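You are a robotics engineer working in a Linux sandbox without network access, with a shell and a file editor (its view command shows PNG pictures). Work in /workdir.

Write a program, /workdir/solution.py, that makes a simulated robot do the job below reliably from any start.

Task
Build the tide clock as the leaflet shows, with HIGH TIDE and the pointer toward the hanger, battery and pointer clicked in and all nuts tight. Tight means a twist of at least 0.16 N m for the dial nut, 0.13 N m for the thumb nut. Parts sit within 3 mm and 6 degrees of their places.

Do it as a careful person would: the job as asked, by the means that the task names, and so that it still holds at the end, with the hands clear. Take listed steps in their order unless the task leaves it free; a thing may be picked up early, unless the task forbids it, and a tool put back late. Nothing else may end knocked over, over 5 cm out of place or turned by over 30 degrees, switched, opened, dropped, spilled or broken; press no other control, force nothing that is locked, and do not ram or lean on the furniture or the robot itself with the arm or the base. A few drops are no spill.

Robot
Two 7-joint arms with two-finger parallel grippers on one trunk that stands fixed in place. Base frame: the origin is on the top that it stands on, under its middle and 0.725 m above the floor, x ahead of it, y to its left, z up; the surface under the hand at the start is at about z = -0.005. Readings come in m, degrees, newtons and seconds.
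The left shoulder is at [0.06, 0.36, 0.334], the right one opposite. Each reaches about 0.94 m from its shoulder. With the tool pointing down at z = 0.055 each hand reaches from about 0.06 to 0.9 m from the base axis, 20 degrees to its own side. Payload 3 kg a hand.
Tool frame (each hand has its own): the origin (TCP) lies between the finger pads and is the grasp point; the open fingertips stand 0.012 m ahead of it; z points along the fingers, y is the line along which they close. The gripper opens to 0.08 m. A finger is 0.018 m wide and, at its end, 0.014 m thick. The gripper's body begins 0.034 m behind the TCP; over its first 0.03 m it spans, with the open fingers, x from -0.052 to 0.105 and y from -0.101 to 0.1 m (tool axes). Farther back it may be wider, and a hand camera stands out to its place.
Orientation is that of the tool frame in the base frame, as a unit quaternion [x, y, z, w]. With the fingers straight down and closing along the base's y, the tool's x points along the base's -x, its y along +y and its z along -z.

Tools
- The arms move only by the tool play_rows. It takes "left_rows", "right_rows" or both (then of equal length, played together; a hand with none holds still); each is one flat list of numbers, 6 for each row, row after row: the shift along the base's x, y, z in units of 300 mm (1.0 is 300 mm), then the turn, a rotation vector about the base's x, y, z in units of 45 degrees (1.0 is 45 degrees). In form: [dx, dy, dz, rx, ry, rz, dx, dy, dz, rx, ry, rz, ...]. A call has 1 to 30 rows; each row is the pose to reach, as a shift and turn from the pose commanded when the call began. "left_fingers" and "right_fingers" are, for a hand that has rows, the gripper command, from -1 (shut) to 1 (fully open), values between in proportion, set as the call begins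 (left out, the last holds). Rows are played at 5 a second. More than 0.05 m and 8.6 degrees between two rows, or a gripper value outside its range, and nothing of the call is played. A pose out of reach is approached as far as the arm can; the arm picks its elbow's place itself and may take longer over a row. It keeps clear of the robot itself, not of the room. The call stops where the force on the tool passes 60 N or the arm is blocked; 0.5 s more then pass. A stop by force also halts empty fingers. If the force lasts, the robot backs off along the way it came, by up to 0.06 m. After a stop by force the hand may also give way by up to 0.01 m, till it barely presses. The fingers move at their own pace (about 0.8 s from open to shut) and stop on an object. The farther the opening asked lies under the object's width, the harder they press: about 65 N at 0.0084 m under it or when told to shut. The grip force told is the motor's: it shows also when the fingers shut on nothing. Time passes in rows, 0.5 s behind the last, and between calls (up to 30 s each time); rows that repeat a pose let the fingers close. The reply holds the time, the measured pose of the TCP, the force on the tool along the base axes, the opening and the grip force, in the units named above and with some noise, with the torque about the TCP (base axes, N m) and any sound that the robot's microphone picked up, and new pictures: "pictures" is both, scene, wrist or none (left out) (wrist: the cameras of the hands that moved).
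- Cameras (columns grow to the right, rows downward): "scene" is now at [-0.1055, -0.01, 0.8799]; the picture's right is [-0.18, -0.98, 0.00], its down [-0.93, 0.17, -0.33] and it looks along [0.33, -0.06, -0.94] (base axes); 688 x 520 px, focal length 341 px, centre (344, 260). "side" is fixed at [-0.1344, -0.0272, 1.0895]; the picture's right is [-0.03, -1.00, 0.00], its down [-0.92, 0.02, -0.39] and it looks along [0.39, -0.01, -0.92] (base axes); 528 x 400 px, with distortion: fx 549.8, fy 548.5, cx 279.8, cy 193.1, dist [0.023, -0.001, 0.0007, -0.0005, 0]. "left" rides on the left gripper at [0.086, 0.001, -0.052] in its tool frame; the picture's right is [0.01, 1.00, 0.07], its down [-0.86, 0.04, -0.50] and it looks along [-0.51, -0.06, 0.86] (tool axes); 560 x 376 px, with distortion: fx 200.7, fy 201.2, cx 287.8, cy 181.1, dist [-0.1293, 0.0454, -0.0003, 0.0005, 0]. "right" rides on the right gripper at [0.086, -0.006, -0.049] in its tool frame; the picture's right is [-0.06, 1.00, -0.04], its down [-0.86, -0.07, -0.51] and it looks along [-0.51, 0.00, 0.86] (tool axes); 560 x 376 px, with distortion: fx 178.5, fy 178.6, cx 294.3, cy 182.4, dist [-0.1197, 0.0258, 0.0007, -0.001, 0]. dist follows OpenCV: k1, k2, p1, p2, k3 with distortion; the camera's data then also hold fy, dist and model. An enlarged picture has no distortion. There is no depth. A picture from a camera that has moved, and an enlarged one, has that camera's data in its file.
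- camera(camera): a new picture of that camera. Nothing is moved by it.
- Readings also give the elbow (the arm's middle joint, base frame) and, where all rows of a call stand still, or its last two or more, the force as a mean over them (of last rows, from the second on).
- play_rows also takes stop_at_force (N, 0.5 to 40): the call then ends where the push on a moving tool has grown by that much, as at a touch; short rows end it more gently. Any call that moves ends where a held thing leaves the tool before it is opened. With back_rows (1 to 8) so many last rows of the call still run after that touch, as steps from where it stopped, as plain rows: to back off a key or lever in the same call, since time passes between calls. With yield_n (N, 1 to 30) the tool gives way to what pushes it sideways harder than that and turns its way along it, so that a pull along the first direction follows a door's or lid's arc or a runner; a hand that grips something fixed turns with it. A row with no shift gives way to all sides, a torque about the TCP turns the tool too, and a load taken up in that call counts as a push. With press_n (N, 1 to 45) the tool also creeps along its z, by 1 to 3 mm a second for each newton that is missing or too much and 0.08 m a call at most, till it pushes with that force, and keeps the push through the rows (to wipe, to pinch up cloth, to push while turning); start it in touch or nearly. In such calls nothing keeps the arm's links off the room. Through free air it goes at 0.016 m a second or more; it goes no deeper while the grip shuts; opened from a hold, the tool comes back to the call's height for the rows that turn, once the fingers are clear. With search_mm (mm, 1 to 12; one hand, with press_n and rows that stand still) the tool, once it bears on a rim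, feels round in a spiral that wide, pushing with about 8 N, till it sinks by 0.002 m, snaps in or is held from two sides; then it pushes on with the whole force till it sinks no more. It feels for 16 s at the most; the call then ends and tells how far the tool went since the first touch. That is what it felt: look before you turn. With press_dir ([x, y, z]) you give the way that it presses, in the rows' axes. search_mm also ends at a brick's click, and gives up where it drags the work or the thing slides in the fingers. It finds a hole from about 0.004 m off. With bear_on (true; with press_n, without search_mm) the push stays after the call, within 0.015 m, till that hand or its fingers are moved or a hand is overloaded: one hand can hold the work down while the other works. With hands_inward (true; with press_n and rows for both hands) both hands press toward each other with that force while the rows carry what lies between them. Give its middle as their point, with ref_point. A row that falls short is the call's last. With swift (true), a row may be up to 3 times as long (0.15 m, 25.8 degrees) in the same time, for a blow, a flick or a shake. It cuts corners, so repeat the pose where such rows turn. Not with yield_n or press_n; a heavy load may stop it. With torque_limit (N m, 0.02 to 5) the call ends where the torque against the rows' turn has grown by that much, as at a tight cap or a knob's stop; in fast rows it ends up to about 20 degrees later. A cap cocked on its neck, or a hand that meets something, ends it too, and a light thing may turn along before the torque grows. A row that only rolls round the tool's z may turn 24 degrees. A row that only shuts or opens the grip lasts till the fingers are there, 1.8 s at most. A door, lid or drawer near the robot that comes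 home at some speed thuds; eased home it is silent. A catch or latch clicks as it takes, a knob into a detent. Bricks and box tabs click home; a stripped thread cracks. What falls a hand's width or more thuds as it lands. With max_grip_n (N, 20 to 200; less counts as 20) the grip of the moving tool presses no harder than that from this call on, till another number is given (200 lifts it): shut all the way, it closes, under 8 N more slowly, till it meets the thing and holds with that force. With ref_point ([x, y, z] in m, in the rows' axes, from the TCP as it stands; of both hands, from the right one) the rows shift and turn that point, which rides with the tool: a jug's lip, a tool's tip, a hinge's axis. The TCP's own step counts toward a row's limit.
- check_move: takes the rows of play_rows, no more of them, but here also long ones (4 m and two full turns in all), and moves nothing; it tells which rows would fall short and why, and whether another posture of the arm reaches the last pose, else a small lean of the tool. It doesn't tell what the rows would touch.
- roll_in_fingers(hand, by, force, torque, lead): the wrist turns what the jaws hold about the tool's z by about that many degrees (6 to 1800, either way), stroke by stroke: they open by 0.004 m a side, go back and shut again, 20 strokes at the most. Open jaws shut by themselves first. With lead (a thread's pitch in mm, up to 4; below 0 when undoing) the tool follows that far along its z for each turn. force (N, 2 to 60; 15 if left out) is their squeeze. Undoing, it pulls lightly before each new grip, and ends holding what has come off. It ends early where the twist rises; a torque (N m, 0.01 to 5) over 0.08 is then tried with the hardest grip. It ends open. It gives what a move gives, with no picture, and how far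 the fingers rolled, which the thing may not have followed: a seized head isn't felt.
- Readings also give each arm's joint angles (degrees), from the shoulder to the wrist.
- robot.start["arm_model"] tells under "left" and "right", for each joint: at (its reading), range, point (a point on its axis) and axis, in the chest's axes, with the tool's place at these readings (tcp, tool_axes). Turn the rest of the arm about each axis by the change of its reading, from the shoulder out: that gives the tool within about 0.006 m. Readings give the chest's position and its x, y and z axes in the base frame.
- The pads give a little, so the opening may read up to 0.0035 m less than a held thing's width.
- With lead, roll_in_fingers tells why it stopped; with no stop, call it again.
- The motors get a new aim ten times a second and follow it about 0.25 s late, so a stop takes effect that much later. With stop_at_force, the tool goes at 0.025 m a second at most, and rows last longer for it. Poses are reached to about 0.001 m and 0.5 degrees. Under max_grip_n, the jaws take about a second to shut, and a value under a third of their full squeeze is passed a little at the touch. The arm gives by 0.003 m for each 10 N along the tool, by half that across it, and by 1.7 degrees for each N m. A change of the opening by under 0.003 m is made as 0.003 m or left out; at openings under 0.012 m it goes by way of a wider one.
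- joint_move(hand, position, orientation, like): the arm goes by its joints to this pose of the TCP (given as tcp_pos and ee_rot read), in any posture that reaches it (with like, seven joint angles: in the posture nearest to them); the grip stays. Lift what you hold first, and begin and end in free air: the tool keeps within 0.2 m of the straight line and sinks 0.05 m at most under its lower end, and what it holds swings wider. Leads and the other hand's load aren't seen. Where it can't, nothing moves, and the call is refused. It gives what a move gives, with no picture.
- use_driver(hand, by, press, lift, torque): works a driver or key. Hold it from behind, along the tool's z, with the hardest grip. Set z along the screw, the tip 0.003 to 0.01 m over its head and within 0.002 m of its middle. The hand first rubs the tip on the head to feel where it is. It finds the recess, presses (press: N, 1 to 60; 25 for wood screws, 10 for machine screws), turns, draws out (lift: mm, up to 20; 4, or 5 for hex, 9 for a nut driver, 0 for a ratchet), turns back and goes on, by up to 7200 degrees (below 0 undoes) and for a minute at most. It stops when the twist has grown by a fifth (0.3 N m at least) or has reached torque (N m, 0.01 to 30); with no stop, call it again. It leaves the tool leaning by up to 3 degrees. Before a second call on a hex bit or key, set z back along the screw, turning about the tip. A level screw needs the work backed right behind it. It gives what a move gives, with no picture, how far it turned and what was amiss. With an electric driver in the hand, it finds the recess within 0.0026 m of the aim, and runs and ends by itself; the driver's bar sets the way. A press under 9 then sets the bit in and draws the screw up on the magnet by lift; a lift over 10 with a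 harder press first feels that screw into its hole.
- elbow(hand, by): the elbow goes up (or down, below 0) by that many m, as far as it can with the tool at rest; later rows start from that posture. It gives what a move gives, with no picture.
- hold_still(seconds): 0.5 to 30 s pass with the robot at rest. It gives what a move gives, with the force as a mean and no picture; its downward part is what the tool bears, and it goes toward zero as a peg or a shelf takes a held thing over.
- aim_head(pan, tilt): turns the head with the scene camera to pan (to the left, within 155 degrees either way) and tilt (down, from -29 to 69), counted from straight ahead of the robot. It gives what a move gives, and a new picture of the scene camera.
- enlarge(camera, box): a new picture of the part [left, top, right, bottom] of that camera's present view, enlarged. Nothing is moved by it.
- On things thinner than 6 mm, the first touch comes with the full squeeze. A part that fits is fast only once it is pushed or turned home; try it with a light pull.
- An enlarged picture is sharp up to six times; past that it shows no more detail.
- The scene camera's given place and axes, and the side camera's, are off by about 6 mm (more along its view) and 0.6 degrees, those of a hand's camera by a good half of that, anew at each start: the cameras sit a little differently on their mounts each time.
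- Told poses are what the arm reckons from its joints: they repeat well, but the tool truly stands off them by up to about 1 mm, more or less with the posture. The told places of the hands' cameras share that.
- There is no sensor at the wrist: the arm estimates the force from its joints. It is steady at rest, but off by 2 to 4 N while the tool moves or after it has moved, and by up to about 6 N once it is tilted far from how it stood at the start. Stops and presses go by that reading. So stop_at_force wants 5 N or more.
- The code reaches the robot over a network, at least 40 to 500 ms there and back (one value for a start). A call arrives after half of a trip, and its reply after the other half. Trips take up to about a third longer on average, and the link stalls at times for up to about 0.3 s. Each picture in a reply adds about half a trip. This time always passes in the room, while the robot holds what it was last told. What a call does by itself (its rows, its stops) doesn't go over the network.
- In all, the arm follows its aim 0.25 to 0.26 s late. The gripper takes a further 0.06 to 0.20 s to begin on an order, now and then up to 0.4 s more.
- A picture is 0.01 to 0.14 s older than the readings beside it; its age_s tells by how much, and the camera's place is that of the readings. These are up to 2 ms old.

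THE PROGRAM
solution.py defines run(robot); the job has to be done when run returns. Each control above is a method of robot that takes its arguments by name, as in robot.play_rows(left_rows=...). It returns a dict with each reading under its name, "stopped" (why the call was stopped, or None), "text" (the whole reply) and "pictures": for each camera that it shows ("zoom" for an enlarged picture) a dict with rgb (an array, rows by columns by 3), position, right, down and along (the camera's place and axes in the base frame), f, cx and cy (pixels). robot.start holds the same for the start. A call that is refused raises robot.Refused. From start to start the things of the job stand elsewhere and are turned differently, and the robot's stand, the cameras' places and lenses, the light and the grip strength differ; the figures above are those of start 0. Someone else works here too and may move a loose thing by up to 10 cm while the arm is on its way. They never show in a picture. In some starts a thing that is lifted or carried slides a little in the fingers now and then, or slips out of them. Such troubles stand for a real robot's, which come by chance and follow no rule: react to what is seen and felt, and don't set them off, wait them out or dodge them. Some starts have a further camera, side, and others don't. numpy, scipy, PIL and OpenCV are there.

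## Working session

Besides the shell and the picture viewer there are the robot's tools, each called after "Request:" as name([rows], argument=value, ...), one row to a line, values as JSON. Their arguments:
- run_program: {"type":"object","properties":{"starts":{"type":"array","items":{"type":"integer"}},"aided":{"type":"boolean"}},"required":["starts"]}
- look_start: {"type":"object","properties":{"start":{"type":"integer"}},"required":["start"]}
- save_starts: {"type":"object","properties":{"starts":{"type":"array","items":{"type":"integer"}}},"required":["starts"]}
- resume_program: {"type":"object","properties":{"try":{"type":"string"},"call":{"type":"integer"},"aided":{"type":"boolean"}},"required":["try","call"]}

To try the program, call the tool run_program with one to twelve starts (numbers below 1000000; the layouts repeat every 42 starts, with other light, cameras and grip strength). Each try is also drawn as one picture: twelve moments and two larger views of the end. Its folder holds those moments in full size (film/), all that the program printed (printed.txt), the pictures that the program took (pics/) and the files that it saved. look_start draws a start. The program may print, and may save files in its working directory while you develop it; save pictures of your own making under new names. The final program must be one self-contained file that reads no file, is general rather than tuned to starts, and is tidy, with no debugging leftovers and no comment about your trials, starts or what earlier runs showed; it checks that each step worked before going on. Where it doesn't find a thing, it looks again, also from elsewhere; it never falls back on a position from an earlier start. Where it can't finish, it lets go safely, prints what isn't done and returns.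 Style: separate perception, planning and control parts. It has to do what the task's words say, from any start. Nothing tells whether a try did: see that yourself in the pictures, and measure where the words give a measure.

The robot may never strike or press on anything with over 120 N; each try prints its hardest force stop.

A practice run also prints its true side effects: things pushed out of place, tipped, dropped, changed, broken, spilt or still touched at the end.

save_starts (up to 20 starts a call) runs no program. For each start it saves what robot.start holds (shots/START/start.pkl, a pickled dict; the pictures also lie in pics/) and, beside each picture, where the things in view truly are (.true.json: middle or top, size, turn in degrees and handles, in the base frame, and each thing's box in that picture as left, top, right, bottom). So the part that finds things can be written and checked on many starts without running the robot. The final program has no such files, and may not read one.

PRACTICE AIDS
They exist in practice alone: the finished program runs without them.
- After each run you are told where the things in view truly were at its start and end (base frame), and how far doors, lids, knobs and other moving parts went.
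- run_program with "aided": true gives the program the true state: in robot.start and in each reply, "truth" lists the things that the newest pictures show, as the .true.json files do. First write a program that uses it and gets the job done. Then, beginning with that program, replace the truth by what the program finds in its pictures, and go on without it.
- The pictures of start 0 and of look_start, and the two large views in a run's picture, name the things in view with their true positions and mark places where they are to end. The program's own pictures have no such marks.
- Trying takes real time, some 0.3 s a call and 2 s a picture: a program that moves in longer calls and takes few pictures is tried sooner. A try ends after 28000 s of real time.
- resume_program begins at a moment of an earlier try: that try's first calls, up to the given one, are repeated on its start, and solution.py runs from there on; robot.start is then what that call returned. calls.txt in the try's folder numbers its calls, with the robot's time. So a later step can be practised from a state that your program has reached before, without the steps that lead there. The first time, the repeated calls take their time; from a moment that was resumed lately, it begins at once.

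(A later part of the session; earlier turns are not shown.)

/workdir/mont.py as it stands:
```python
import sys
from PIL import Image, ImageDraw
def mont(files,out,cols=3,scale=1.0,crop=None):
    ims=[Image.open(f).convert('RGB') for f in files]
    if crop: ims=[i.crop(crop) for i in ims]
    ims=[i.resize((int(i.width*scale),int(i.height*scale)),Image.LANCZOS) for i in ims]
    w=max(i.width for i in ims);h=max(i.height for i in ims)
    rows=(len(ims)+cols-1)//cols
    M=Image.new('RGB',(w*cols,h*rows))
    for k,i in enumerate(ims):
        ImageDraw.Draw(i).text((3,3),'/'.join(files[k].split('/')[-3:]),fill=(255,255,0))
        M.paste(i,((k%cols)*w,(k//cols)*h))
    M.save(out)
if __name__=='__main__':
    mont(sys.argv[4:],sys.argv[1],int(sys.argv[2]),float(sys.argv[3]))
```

```bash
cd /workdir && W=150 ./lg 028_start2 229 260 all | grep -v 'enlarge\|>>'; W=130 ./lg 028_start2 312 346 all | awk 'NR<8||NR>30';  W=130 ./lg 028_start2 372 384 all; python mont.py /tmp/m1.png 3 0.72 runs/028_start2/ov_{128_triangulate,238_gauge_nut,250_gauge_nut,311_line_up,354_inspect,371_line_up}.jpg
```

```text
229  296   . play_ l 2 [388.8 -57.9 62.7] F [1.2 -0.3 -0.1] Tz 0.09 w16.1 
230  300   . play_ l 22 [389.1 -57.9 46.1] F [0.3 -0.5 0.9] Tz -0.02 w16.1 stopped in row 21 (left hand): FORCE
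231  301   . play_ l 1 [389.2 -58.0 46.1] F [-0.4 0.7 5.5] Tz -0.02 w16.1 
231  301   landed at 40.71 off [0.3 -0.5 5.6]
232  302   . play_ l 1 [389.2 -57.9 46.1] F [0.2 -0.5 0.9] Tz -0.02 w16.1 
233  305   . play_ l 13 [389.3 -58.2 46.4] F [1.8 0.0 -1.2] Tz -0.03 w16.1 
234  309   . play_ l 16 [388.7 -57.5 45.6] F [1.4 -3.1 0.4] Tz 0.04 w16.1 
235  309   gauge_nut case [388.0 -56.2 -8.2] yaw-133.2 d [-0.2 0.9 0.0] sc0.58 n55 ERR[-2.1 1.3 -0.2] y102.8
235  309   gauge_nut dial nut [388.4 -56.5 30.1] yaw-133.2 d [0.0 0.0 -0.7] sc0.81 n58 ERR[-0.6 0.5 -0.9]
235  309   gauge_nut dial nut [388.4 -56.5 32.2] yaw-133.2 d [0.0 0.0 0.3] sc0.14 n61 ERR[-0.6 0.5 1.2]
235  309   gauge_nut dial nut [388.4 -56.5 30.1] yaw-133.2 d [0.0 0.0 0.3] sc0.81 n58 ERR[-0.6 0.5 -0.9]
235  309   = gauge_nut 4.03
236  313   . play_ l 14 [388.4 -56.5 44.5] F [0.8 -0.9 -1.5] Tz -0.02 w26.1 
237  317   . play_ l 15 [388.3 -57.1 43.7] F [0.4 0.3 -1.1] Tz -0.03 w16.3 
238  317   gauge_nut case [388.2 -55.9 -8.2] yaw-133.2 d [0.3 0.2 0.0] sc0.53 n53 ERR[-1.8 1.6 -0.2] y102.8
238  317   gauge_nut dial nut [388.6 -56.2 29.3] yaw-133.2 d [0.0 0.0 -0.1] sc0.79 n59 ERR[-0.4 0.8 -1.7]
238  317   gauge_nut dial nut [388.6 -56.2 29.3] yaw-133.2 d [0.0 0.0 -1.1] sc0.79 n59 ERR[-0.4 0.8 -1.7]
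238  317   gauge_nut dial nut [388.6 -56.2 29.3] yaw-133.2 d [0.0 0.0 0.9] sc0.79 n59 ERR[-0.4 0.8 -1.7]
238  317   = gauge_nut 3.19
239  320   . play_ l 14 [388.9 -56.3 44.0] F [1.4 -0.5 0.0] Tz 0.14 w26.2 
240  324   . play_ l 15 [388.4 -56.5 42.9] F [1.6 -2.4 -0.8] Tz 0.14 w16.3 
241  324   gauge_nut case [388.1 -55.5 -8.2] yaw-133.2 d [-0.1 0.4 0.0] sc0.56 n53 ERR[-0.9 2.0 -0.2] y102.8
241  324   gauge_nut dial nut [388.5 -55.8 28.5] yaw-133.2 d [0.0 0.0 -0.1] sc0.78 n58 ERR[-0.5 1.2 -1.5]
241  324   gauge_nut dial nut [388.5 -55.8 28.5] yaw-133.2 d [0.0 0.0 -1.1] sc0.78 n58 ERR[-0.5 1.2 -1.5]
241  324   gauge_nut dial nut [388.5 -55.8 28.5] yaw-133.2 d [0.0 0.0 0.9] sc0.78 n58 ERR[-0.5 1.2 -1.5]
241  324   = gauge_nut 2.36
242  328   . play_ l 14 [388.7 -56.3 42.8] F [0.9 -0.4 1.1] Tz 0.12 w26.2 
243  332   . play_ l 15 [388.5 -56.4 42.1] F [0.7 -1.7 1.0] Tz 0.07 w16.3 
244  332   gauge_nut case [388.0 -55.4 -8.2] yaw-133.2 d [-0.1 0.1 0.0] sc0.55 n43 ERR[-1.0 2.1 -0.2] y102.8
244  332   gauge_nut dial nut [388.4 -55.7 28.0] yaw-133.2 d [0.0 0.0 0.3] sc0.83 n59 ERR[-0.6 1.3 -1.0]
244  332   gauge_nut dial nut [388.4 -55.7 28.0] yaw-133.2 d [0.0 0.0 -0.7] sc0.83 n59 ERR[-0.6 1.3 -1.0]
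244  332   gauge_nut dial nut [388.4 -55.7 26.9] yaw-133.2 d [0.0 0.0 0.1] sc0.19 n59 ERR[-0.6 1.3 -2.1]
244  332   = gauge_nut 1.92
245  335   . play_ l 14 [388.2 -55.9 42.3] F [0.0 -0.6 0.2] Tz -0.04 w26.2 
246  339   . play_ l 15 [388.4 -56.0 41.6] F [-0.4 -0.1 1.0] Tz 0.11 w16.3 
247  339   gauge_nut case [388.3 -55.0 -8.2] yaw-133.2 d [0.3 0.5 0.0] sc0.56 n43 ERR[-0.8 1.5 -0.2] y102.8
247  339   gauge_nut dial nut [388.7 -55.2 27.3] yaw-133.2 d [0.0 0.0 -0.0] sc0.82 n59 ERR[-0.3 0.8 -1.7]
247  339   gauge_nut dial nut [388.7 -55.2 27.3] yaw-133.2 d [0.0 0.0 -1.0] sc0.82 n59 ERR[-0.3 0.8 -1.7]
247  339   gauge_nut dial nut [388.7 -55.2 27.3] yaw-133.2 d [0.0 0.0 1.0] sc0.82 n59 ERR[-0.3 0.8 -1.7]
247  339   = gauge_nut 1.17
248  343   . play_ l 14 [388.6 -55.7 41.5] F [0.6 -1.5 0.8] Tz 0.19 w26.2 
249  347   . play_ l 15 [388.3 -55.3 40.6] F [0.7 -1.4 1.2] Tz 0.04 w16.3 
250  347   gauge_nut case [388.5 -55.2 -8.2] yaw-133.2 d [0.2 -0.3 0.0] sc0.64 n41 ERR[-0.8 0.6 -0.2] y103.8
250  347   gauge_nut dial nut [388.9 -55.5 27.4] yaw-133.2 d [0.0 0.0 0.8] sc0.84 n57 ERR[-0.1 -0.5 -0.6]
250  347   gauge_nut dial nut [388.9 -55.5 27.4] yaw-133.2 d [0.0 0.0 -0.2] sc0.84 n57 ERR[-0.1 -0.5 -0.6]
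250  347   gauge_nut dial nut [388.9 -55.5 26.1] yaw-133.2 d [0.0 0.0 0.5] sc0.21 n57 ERR[-0.1 -0.5 -1.9]
250  347   = gauge_nut 1.24
251  351   . play_ l 14 [389.2 -55.9 42.1] F [1.2 -0.8 0.7] Tz 0.06 w26.2 
252  355   . play_ l 15 [388.9 -56.0 41.8] F [0.8 -0.9 0.3] Tz -0.03 w16.1 
253  355   gauge_nut case [388.9 -55.3 -8.2] yaw-133.2 d [0.4 -0.1 0.0] sc0.65 n41 ERR[-0.6 0.8 -0.2] y104.8
253  355   gauge_nut dial nut [389.3 -55.6 26.5] yaw-133.2 d [0.0 0.0 -0.0] sc0.76 n60 ERR[-0.7 0.4 -1.5]
253  355   gauge_nut dial nut [389.3 -55.6 27.9] yaw-133.2 d [0.0 0.0 0.3] sc0.22 n58 ERR[-0.7 0.4 -0.1]
253  355   gauge_nut dial nut [389.3 -55.6 26.5] yaw-133.2 d [0.0 0.0 0.9] sc0.76 n60 ERR[-0.7 0.4 -1.5]
253  355   = gauge_nut 0.42
254  358   . play_ l 14 [389.7 -56.0 41.1] F [1.1 -0.3 0.1] Tz 0.04 w26.1 
255  359   . play_ l 1 [389.8 -56.0 41.2] F [0.6 -0.4 0.1] Tz 0.07 w16.1 
256  361   . play_ l 5 [390.0 -56.3 41.2] F [-7.0 8.1 24.7] Tz 0.06 w16.1 
257  362   . play_ l 1 [389.9 -56.7 41.2] F [-0.6 2.3 20.4] Tz 0.23 w15.9 
258  362   watch_turning case [388.7 -56.0 -7.9] yaw-132.8 d [-0.2 -0.6 0.3] sc0.45 n221 ERR[-0.8 0.1 0.1] y105.2
258  362   watch_turning case [388.8 -55.9 -7.9] yaw-146.0 d [-0.2 -0.7 0.3] sc0.57 n222 ERR[-0.7 0.2 0.1] y92.0
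258  362   = watch_turning 12.73
259  363   . play_ l 1 [389.4 -55.8 41.4] F [2.9 -2.0 0.8] Tz -0.02 w15.9 
260  364   . play_ l 1 [389.3 -55.8 41.2] F [-0.1 -0.3 -0.1] Tz 0.1 w26.0 
260  364   = tighten True
312  415   . play_ l 1 [452.0 -37.5 77.0] F [0.1 0.0 -1.3] Tz 0.07 w24.3 
313  421   . play_ l 30 [452.1 -37.0 47.1] F [0.4 -1.3 -2.0] Tz -0.01 w24.3 
314  424   . play_ l 11 [452.4 -37.2 42.3] F [-0.6 -0.8 -0.6] Tz 0.13 w24.3 stopped in row 9 (left hand): FORCE
315  424   . play_ l 1 [452.5 -37.3 42.2] F [-0.7 -0.8 2.6] Tz 0.11 w24.3 
316  424   . enlarge left
316  424   track_clock case [387.4 -58.3 -9.6] yaw121.0 d [-0.3 -1.0 -0.5] sc0.63 n223 ERR[-2.2 -1.9 -1.6] y-0.0
317  425   . play_ l 2 [452.3 -36.7 44.1] F [-0.6 -2.3 -3.0] Tz 0.11 w24.3 
341  452   . play_ l 2 [452.0 -35.8 43.8] F [0.7 -0.2 -2.1] Tz 0.08 w24.3 
342  453   . play_ l 9 [452.2 -35.8 42.3] F [0.0 0.4 -1.4] Tz -0.08 w24.3 stopped in row 4 (left hand): FORCE
343  454   . play_ l 1 [452.3 -35.9 42.1] F [-0.6 0.5 2.8] Tz -0.08 w24.3 
344  455   . play_ l 2 [451.1 -36.5 43.5] F [0.4 -0.4 -2.7] Tz -0.12 w24.3 
345  457   . play_ l 9 [451.6 -36.3 42.1] F [1.4 -0.7 -1.6] Tz -0.13 w24.3 stopped in row 6 (left hand): FORCE
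346  458   . play_ l 1 [451.7 -36.4 41.9] F [0.8 -0.4 1.9] Tz -0.11 w24.3 
346  458   landed at 35.39 off [0.1 2.7 2.3]
372  478   . play_ l 1 [350.2 0.4 79.7] F [0.3 -0.7 0.5] Tz 0.25 w18.1 
373  480   . play_ l 12 [350.2 0.4 74.6] F [-0.3 -1.6 0.9] Tz 0.18 w18.1 stopped in row 8 (left hand): FORCE
374  481   . play_ l 1 [350.3 0.4 74.6] F [-1.3 -0.3 5.6] Tz 0.19 w18.1 
375  481   . enlarge left
375  481   track_clock case [385.5 -58.0 -7.8] yaw121.0 d [0.0 -0.1 -0.1] sc0.47 n303 ERR[-4.2 -1.6 0.2] y0.0
376  482   . play_ l 2 [350.4 -0.0 76.6] F [-0.7 -0.7 -1.3] Tz 0.21 w18.1 
377  484   . play_ l 10 [350.2 0.3 74.8] F [0.6 -0.1 1.2] Tz 0.03 w18.1 stopped in row 6 (left hand): FORCE
378  485   . play_ l 1 [350.2 0.2 74.8] F [-0.4 1.2 6.0] Tz 0.04 w18.1 
379  486   . play_ l 2 [350.4 0.1 76.6] F [1.9 0.2 0.0] Tz 0.22 w18.1 
380  487   . play_ l 10 [350.2 1.4 74.5] F [-0.8 -1.3 1.9] Tz 0.12 w18.1 stopped in row 5 (left hand): FORCE
381  488   . play_ l 1 [350.3 1.3 74.4] F [-1.7 0.1 7.0] Tz 0.13 w18.1 
382  489   . play_ l 2 [349.2 -0.0 76.3] F [1.0 -0.4 0.1] Tz 0.13 w18.1 
383  491   . play_ l 9 [349.5 -0.2 74.7] F [0.3 -0.6 0.7] Tz 0.02 w18.1 stopped in row 5 (left hand): FORCE
384  492   . play_ l 1 [349.5 -0.2 74.7] F [-1.0 1.1 6.2] Tz 0.04 w18.1 
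```

View /tmp/m1.png

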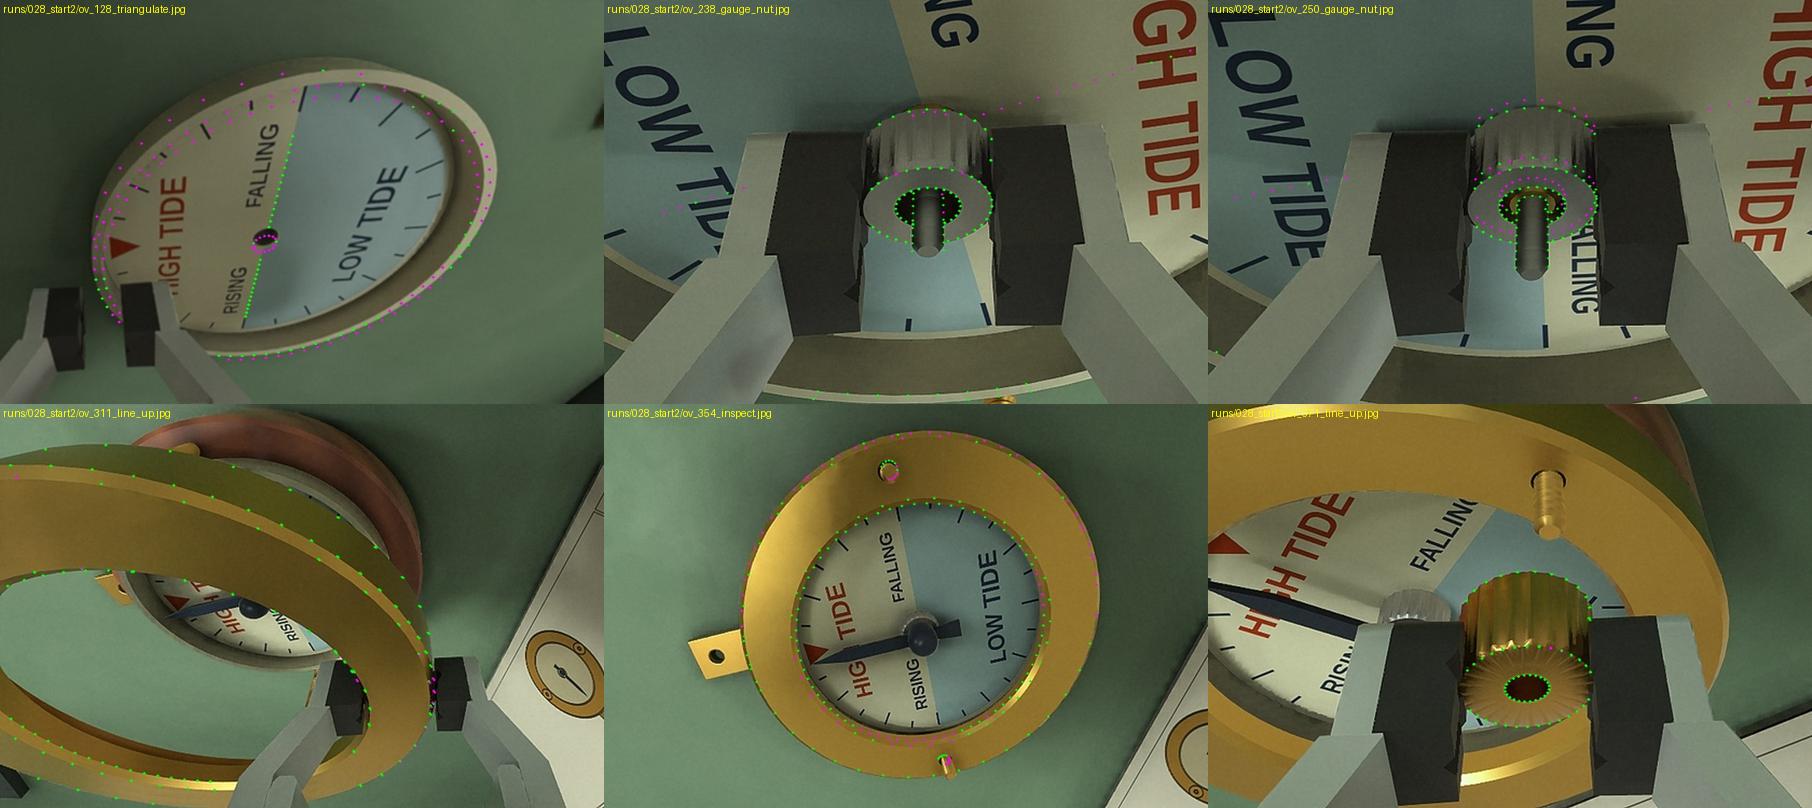

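```bash
cd /workdir && W=135 ./lg 028_start2 455 526 | grep -v 'seen\|gauge_nut [cdt]\|>> \|find_again\|triang'; W=130 ./lg 028_start2 515 526 all | grep play;  W=130 ./lg 028_start3 150 167 all | grep -v 'check\|enl'; W=150 ./lg 028_start11 182 191 all | grep -v 'check\|enl\|>>'; ./lg 028_start11 192 230 | grep 'dial nut\|track\|line_up' | grep -v '>>'
```

```text
464  581   track_clock case [385.4 -54.2 -8.7] yaw124.1 d [0.0 -0.1 -0.1] sc0.45 n466 ERR[0.4 -0.7 -0.7] y0.1
465  581   line_up thumb nut [346.8 2.2 74.1] yaw4.1 tilt0.5 d [-0.2 0.3 0.4] sc0.82 n71 ERR[-0.2 0.2 0.1] truetilt1
465  581   line_up thumb nut [346.6 2.1 74.3] yaw4.1 tilt0.8 d [-0.9 -0.5 0.6] sc0.83 n70 ERR[-0.4 0.1 0.3] truetilt1
468  586   landed at 59.20 off [-0.4 0.6 7.1]
472  594   = gauge_nut 5.34
475  601   = gauge_nut 5.26
478  609   = gauge_nut 3.82
481  617   = gauge_nut 3.49
484  624   = gauge_nut 3.69
487  632   = gauge_nut 2.93
490  640   = gauge_nut 1.22
493  647   = gauge_nut 0.96
496  654   = gauge_nut 0.89
499  661   = gauge_nut 2.12
502  668   = gauge_nut 0.75
505  674   = gauge_nut 1.50
508  680   = gauge_nut 1.83
511  688   = gauge_nut 0.72
514  694   = gauge_nut 1.14
517  700   = gauge_nut 0.91
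520  707   = gauge_nut 0.54
525  713   watch_turning case [387.0 -56.8 -8.6] yaw124.3 d [0.0 -0.1 0.2] sc0.16 n326 ERR[-17.1 -18.4 -0.6] y-19.7
525  713   watch_turning case [380.6 -61.4 -8.4] yaw118.1 d [0.8 -0.6 0.3] sc0.16 n335 ERR[-23.5 -23.1 -0.4] y-25.9
525  713   = watch_turning None
525  713   = tighten None
525  713 PRINT Setback: the clock has moved away under the hand
515  696   . play_ r 6 [348.9 -1.2 61.0] F [1.5 -1.4 -0.2] Tz 0.09 w28.1 
516  700   . play_ r 14 [348.9 -0.9 60.7] F [1.6 -3.0 4.8] Tz 0.19 w18.1 
518  704   . play_ r 14 [348.7 -0.8 60.3] F [0.9 -2.1 0.8] Tz 0.19 w28.1 
519  707   . play_ r 11 [348.3 -1.3 60.1] F [0.0 -2.3 0.2] Tz 0.14 w18.1 
521  710   . play_ r 8 [349.0 -0.9 59.9] F [1.0 -1.5 0.1] Tz 0.0 w28.1 
522  711   . play_ r 1 [349.0 -0.9 59.9] F [1.1 -1.3 0.0] Tz -0.02 w18.1 
523  712   . play_ r 5 [348.9 -0.7 59.9] F [-4.5 -10.1 30.9] Tz -0.06 w18.1 
524  713   . play_ r 1 [350.6 0.9 59.6] F [0.8 -1.8 24.2] Tz 0.31 w18.1 
526  714   . play_ r 1 [349.4 -0.1 59.8] F [2.6 0.0 2.6] Tz 0.36 w18.1 
150  218   . play_ l 12 [380.4 37.1 176.4] F [0.0 1.5 0.6] Tz 0.08 w0.0 
151  218   find_again True case [386.1 11.6 -6.9] yaw-7.0 sc0.59 ERR[-1.2 0.3 0.1] y0.0
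151  218 >> study  case    real274
153  224   . play_ l 12 [389.3 31.1 114.6] F [-0.5 0.3 -0.1] Tz 0.14 w0.0 
154  224   find_again True case [387.8 13.4 0.4] yaw-5.9 sc0.53 ERR[0.5 2.1 7.4] y1.1
154  224 >> study  case    real282
156  230   . play_ l 12 [394.2 32.8 199.9] F [-1.3 0.7 -2.2] Tz 0.15 w0.0 
157  230   find_again True case [392.9 13.0 0.4] yaw-6.5 sc0.62 ERR[5.6 1.7 7.4] y0.5
157  230 >> study  case    real288
159  234   . play_ l 4 [388.2 32.9 115.1] F [-0.3 1.9 0.1] Tz 0.01 w0.0 
160  234   find_again True case [390.7 10.4 0.4] yaw-8.0 sc0.54 ERR[3.3 -0.9 7.4] y-1.0
162  239   . play_ l 14 [396.5 88.4 87.8] F [-0.8 0.6 0.5] Tz 0.16 w0.0 
163  241   . play_ l 2 [396.7 88.4 56.2] F [0.4 0.0 1.0] Tz 0.13 w0.0 
164  245   . play_ l 25 [396.7 87.6 39.7] F [-0.9 0.0 1.0] Tz 0.18 w0.0 stopped in row 14 (left hand): FORCE
165  245   . play_ l 1 [396.8 87.7 39.7] F [-2.0 1.0 6.2] Tz 0.18 w0.0 
166  247   . play_ l 3 [396.1 88.2 87.9] F [-0.5 1.8 -0.5] Tz 0.07 w0.0 
167  247   calib left [0.0 0.0 0.0] [0. 0. 0.] size1.0423 level-6.9 ['0.68', '0.68', '0.57', '0.55', '0.60', '0.67', '0.68', '0.43
167  247 PRINT Setback: the case does not stand where the hand felt it
167  247 >> free_hands real308
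183  261   . play_ r 7 [360.1 -505.8 87.4] F [-0.4 -0.9 -0.2] Tz -0.13 w28.0 
184  264   . play_ r 3 [360.1 -506.0 21.2] F [0.0 -0.2 -0.2] Tz 0.16 w28.0 
185  264   triangulate dial nut [360.6 -505.6 -8.7] yaw0.0 d [-0.0 0.0 1.0] sc0.69 n178 ERR[0.6 -0.6 1.3]
185  264   triangulate dial nut [360.5 -505.7 -8.7] yaw0.0 d [-0.1 -0.1 0.0] sc0.75 n90 ERR[0.5 -0.7 1.3]
186  265   . play_ r 1 [360.0 -505.9 21.3] F [0.2 -0.1 -0.1] Tz 0.16 w28.0 
187  267   . play_ r 6 [360.4 -505.7 6.2] F [0.4 0.1 -0.7] Tz 0.03 w28.0 
188  268   . play_ r 1 [360.4 -505.7 6.2] F [0.4 0.1 -0.7] Tz 0.04 w18.0 
189  270   . play_ r 4 [359.6 -505.5 90.2] F [0.7 -0.5 -1.2] Tz -0.25 w18.0 
191  272   . play_ r 15 [458.0 -325.3 91.5] F [0.0 -0.2 -0.8] Tz -0.09 w0.0 heard: thud | stopped in row 7 (right hand): the held thing left the tool;
191  272 PRINT Setback: the right hand did not get through: stopped in row 7 (right hand): the held thing left the tool; the commanded pose is now the
205  278   seen dial nut [442.9 -380.1 -9.7] yaw0.0 sc0.86 ERR[2.9 -0.1 0.3]
209  290   find_again True dial nut [440.4 -380.1 -9.7] yaw0.0 sc0.93 ERR[0.4 -0.1 0.3]
214  297   triangulate dial nut [440.5 -380.1 -8.9] yaw0.0 d [0.0 0.1 0.9] sc0.75 n178 ERR[0.5 -0.1 1.1]
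214  297   triangulate dial nut [440.5 -380.0 -8.9] yaw0.0 d [0.0 0.0 0.0] sc0.77 n90 ERR[0.5 -0.0 1.1]
221  305   track_clock case [399.4 -5.5 -9.8] yaw90.7 d [0.0 -0.7 -0.0] sc0.57 n304 ERR[-0.1 0.1 0.2] y-0.3
222  305   line_up dial nut [398.1 -5.2 79.1] yaw46.7 tilt0.1 d [0.5 -0.4 0.0] sc0.84 n67 ERR[0.1 -0.2 0.1]
222  305   line_up dial nut [398.1 -5.3 79.2] yaw46.7 tilt0.2 d [-0.1 -0.5 0.1] sc0.83 n67 ERR[0.1 -0.3 0.2]
222  305   line_up movement [398.9 -5.2 -3.3] yaw90.9 d [-0.0 0.1 0.0] sc0.74 n45 ERR[0.2 -0.1 -0.3] y-0.1
226  313   track_clock case [398.9 -5.2 -9.6] yaw90.8 d [0.3 -0.5 0.1] sc0.61 n254 ERR[-0.6 0.4 0.4] y-0.2
```

```bash
cd /workdir && W=120 ./lg 028_start11 223 236 all | grep play; W=120 ./lg 028_start11 314 319 all | grep play; echo; W=120 ./lg 028_start2 466 514 all | grep play | awk 'NR<5||NR%2==0'; echo; W=170 ./lg 028_start12 232 239 all | grep play;  W=170 ./lg 028_start12 334 339 all | grep play; ./lg 028_start12 160 | grep 'landed\|= \|inspect\|seen \(point\|case\|thumb\)' | cut -c1-130; python mont.py /tmp/m1.png 3 0.72 runs/028_start2/ov_{484_gauge_nut,499_gauge_nut,525_watch_turning,464_track_clock}.jpg runs/028_start3/ov_{167,160}_calibrate.jpg
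```

```text
223  308   . play_ r 2 [398.3 -4.7 66.8] F [0.3 0.2 -0.2] Tz 0.04 w17.6 
224  312   . play_ r 23 [398.5 -4.4 50.6] F [0.0 0.7 0.4] Tz 0.15 w17.6 stopped in row 20 (right hand): FORCE
225  313   . play_ r 1 [398.6 -4.4 50.5] F [-1.0 -0.7 5.9] Tz 0.16 w17.6 
227  314   . play_ r 2 [398.6 -4.6 51.7] F [0.3 0.3 -1.2] Tz 0.06 w17.6 
228  316   . play_ r 9 [399.0 -4.5 50.5] F [0.2 0.0 0.2] Tz 0.03 w17.6 stopped in row 5 (right hand): FORCE
229  317   . play_ r 1 [399.1 -4.5 50.4] F [-1.2 -1.5 5.7] Tz 0.03 w17.6 
230  318   . play_ r 2 [398.9 -4.3 51.9] F [0.7 -0.9 -1.8] Tz 0.03 w17.6 
231  319   . play_ r 9 [398.8 -4.5 50.6] F [0.1 -1.4 -0.8] Tz -0.02 w17.6 stopped in row 4 (right hand): FORCE
232  320   . play_ r 1 [398.9 -4.5 50.5] F [-1.3 -2.7 5.4] Tz -0.01 w17.6 
233  321   . play_ r 2 [398.5 -4.6 52.0] F [1.9 -0.8 -2.3] Tz -0.08 w17.6 
234  323   . play_ r 9 [398.5 -4.4 50.4] F [0.9 0.4 -0.2] Tz -0.05 w17.6 stopped in row 5 (right hand): FORCE
235  324   . play_ r 1 [398.5 -4.4 50.3] F [-0.4 -1.1 5.2] Tz -0.04 w17.6 
236  325   . play_ r 2 [398.2 -4.4 51.8] F [1.3 0.1 -2.9] Tz -0.04 w17.2 
314  413   . play_ r 2 [400.3 -4.9 51.8] F [-2.2 -0.6 -1.2] Tz -0.17 w17.2 
315  414   . play_ r 9 [400.0 -4.9 50.6] F [-0.2 -0.6 0.2] Tz -0.19 w17.2 stopped in row 4 (right hand): FORCE
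316  415   . play_ r 1 [399.9 -4.8 50.5] F [-1.7 -1.9 5.9] Tz -0.17 w17.2 
317  416   . play_ r 2 [400.5 -5.1 89.0] F [-0.6 0.1 -2.6] Tz -0.21 w17.2 
319  419   . play_ r 7 [287.2 93.1 89.6] F [0.1 -0.6 -1.9] Tz -0.16 w17.2 

466  582   . play_ r 1 [347.5 1.8 76.9] F [0.1 -0.9 0.3] Tz 0.19 w19.1 
467  585   . play_ r 12 [347.3 2.1 66.6] F [-0.2 -2.6 3.7] Tz 0.18 w18.9 
468  586   . play_ r 1 [347.3 2.1 66.6] F [-0.9 -3.4 6.7] Tz 0.18 w18.9 
469  587   . play_ r 1 [347.3 2.1 66.7] F [0.7 -1.4 0.8] Tz 0.18 w18.9 
471  594   . play_ r 16 [347.4 1.1 65.7] F [3.8 -3.9 0.9] Tz 0.19 w18.1 
474  601   . play_ r 15 [347.6 2.1 64.2] F [1.1 -0.9 1.3] Tz 0.12 w18.1 
477  609   . play_ r 15 [347.8 0.9 64.6] F [3.8 -3.4 0.3] Tz 0.14 w18.1 
480  617   . play_ r 15 [347.9 0.4 62.8] F [0.6 -2.4 1.3] Tz 0.07 w18.1 
483  624   . play_ r 15 [348.7 0.5 62.0] F [1.8 -2.8 -0.4] Tz 0.19 w18.1 
486  632   . play_ r 15 [348.7 -0.3 63.0] F [4.3 -2.9 0.9] Tz -0.09 w18.1 
489  640   . play_ r 15 [348.4 0.3 61.7] F [0.2 -0.8 0.1] Tz 0.15 w18.1 
492  647   . play_ r 15 [349.2 -0.2 60.7] F [2.6 -1.1 2.8] Tz 0.09 w18.1 
495  654   . play_ r 11 [349.2 -0.6 60.6] F [0.8 -2.3 5.5] Tz 0.22 w18.1 
498  661   . play_ r 10 [349.6 -0.8 60.0] F [0.6 -2.4 0.0] Tz 0.18 w18.1 
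501  668   . play_ r 16 [349.4 -0.5 61.3] F [-0.9 -0.6 2.6] Tz 0.22 w18.1 
504  674   . play_ r 8 [349.6 -1.1 59.7] F [1.3 -0.4 0.9] Tz 0.08 w18.1 
507  680   . play_ r 16 [350.1 -0.7 61.3] F [1.7 -2.0 3.5] Tz 0.14 w18.1 
510  688   . play_ r 15 [349.4 -0.8 61.1] F [0.8 -1.9 2.0] Tz 0.27 w18.1 
513  694   . play_ r 8 [349.7 -1.1 60.2] F [1.4 -0.4 1.5] Tz 0.22 w18.1 

233  431   . play_ r 1 [253.9 -385.2 27.4] F [-2.4 -0.2 -0.7] Tz -0.2 w21.0 
234  433   . play_ r 6 [253.6 -384.8 13.0] F [-2.8 -0.3 -1.2] Tz -0.25 w21.0 
235  434   . play_ r 1 [253.7 -384.8 13.0] F [-2.8 -0.3 -1.2] Tz -0.24 w11.4 
236  436   . play_ r 4 [253.4 -386.1 91.3] F [-1.9 0.1 -2.3] Tz -0.27 w11.4 
238  439   . play_ r 17 [341.7 -208.3 91.6] F [-1.8 -1.5 -0.5] Tz -0.17 w0.0 stopped in row 12 (right hand): the held thing left the tool; the commanded pose is now the m
239  440   . play_ r 1 [341.6 -208.4 91.6] F [-1.7 -1.6 -0.5] Tz -0.18 w0.0 
335  581   . play_ l 1 [276.3 -256.7 27.4] F [-2.6 -2.7 1.2] Tz -0.06 w27.8 
336  583   . play_ l 7 [276.5 -256.7 12.4] F [-2.1 -0.4 1.9] Tz 0.06 w27.8 
337  585   . play_ l 1 [276.4 -256.8 12.3] F [-2.3 -0.4 1.8] Tz 0.07 w18.9 
338  586   . play_ l 4 [276.3 -256.2 88.4] F [-2.9 -0.3 0.4] Tz -0.11 w0.0 stopped in row 4 (left hand): the held thing left the tool; the commanded pose is now the measu
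339  587   . play_ l 1 [276.4 -256.4 88.4] F [-2.9 -0.4 0.4] Tz -0.12 w0.0 
169  297   landed at 41.69 off [0.3 -0.9 6.6]
173  305   = gauge_nut 4.31
176  313   = gauge_nut 4.16
179  323   = gauge_nut 2.79
182  331   = gauge_nut 2.73
185  340   = gauge_nut 2.01
188  349   = gauge_nut 1.38
191  358   = gauge_nut 0.63
194  365   = gauge_nut 0.60
197  370   = gauge_nut 1.19
200  377   = gauge_nut 0.52
205  386   = watch_turning 15.86
207  390   = tighten True
212  393   inspect dial nut [383.2 84.5 29.8] yaw-139.4 d [-0.2 -0.1 0.0] sc0.55 n87 ERR[0.2 0.5 -0.2]
252  447   seen case [381.8 84.7 -6.3] yaw41.0 sc0.64 ERR[0.1 0.4 -0.3] y0.0
252  447   seen pointer [339.7 -243.8 -6.3] yaw-118.0 sc0.88 ERR[0.6 3.3 -0.3] y-0.0
252  447   seen thumb nut [277.4 -253.6 -6.3] yaw0.0 sc0.89 ERR[1.4 3.4 -0.3]
252  447   seen thumb nut [456.3 -145.4 -6.3] yaw0.0 sc0.87 ERR[-0.7 2.6 -0.3]
273  492   landed at 47.81 off [0.3 -0.3 2.0]
280  501   = push_home False
295  520   = push_home True
298  522   inspect pointer [382.3 84.1 38.6] yaw40.0 d [-0.4 -0.0 0.0] sc0.92 n124 ERR[0.5 -1.0 -1.4] y0.0
319  557   landed at 34.51 off [0.6 0.1 1.5]
324  561   inspect ring [382.7 84.5 26.8] yaw41.6 d [-0.1 -0.4 0.0] sc0.41 n197 ERR[-0.3 0.5 -1.2] y0.6
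356  600   seen case [391.7 85.6 -6.3] yaw45.0 sc0.50 ERR[9.0 1.3 -0.3] y4.0
356  600   seen thumb nut [276.0 -258.5 -6.3] yaw0.0 sc0.88 ERR[1.0 3.5 -0.3]
356  600   seen thumb nut [456.7 -145.5 -6.3] yaw0.0 sc0.88 ERR[-0.3 2.5 -0.3]
385  650   landed at 58.16 off [-0.6 0.2 6.1]
```

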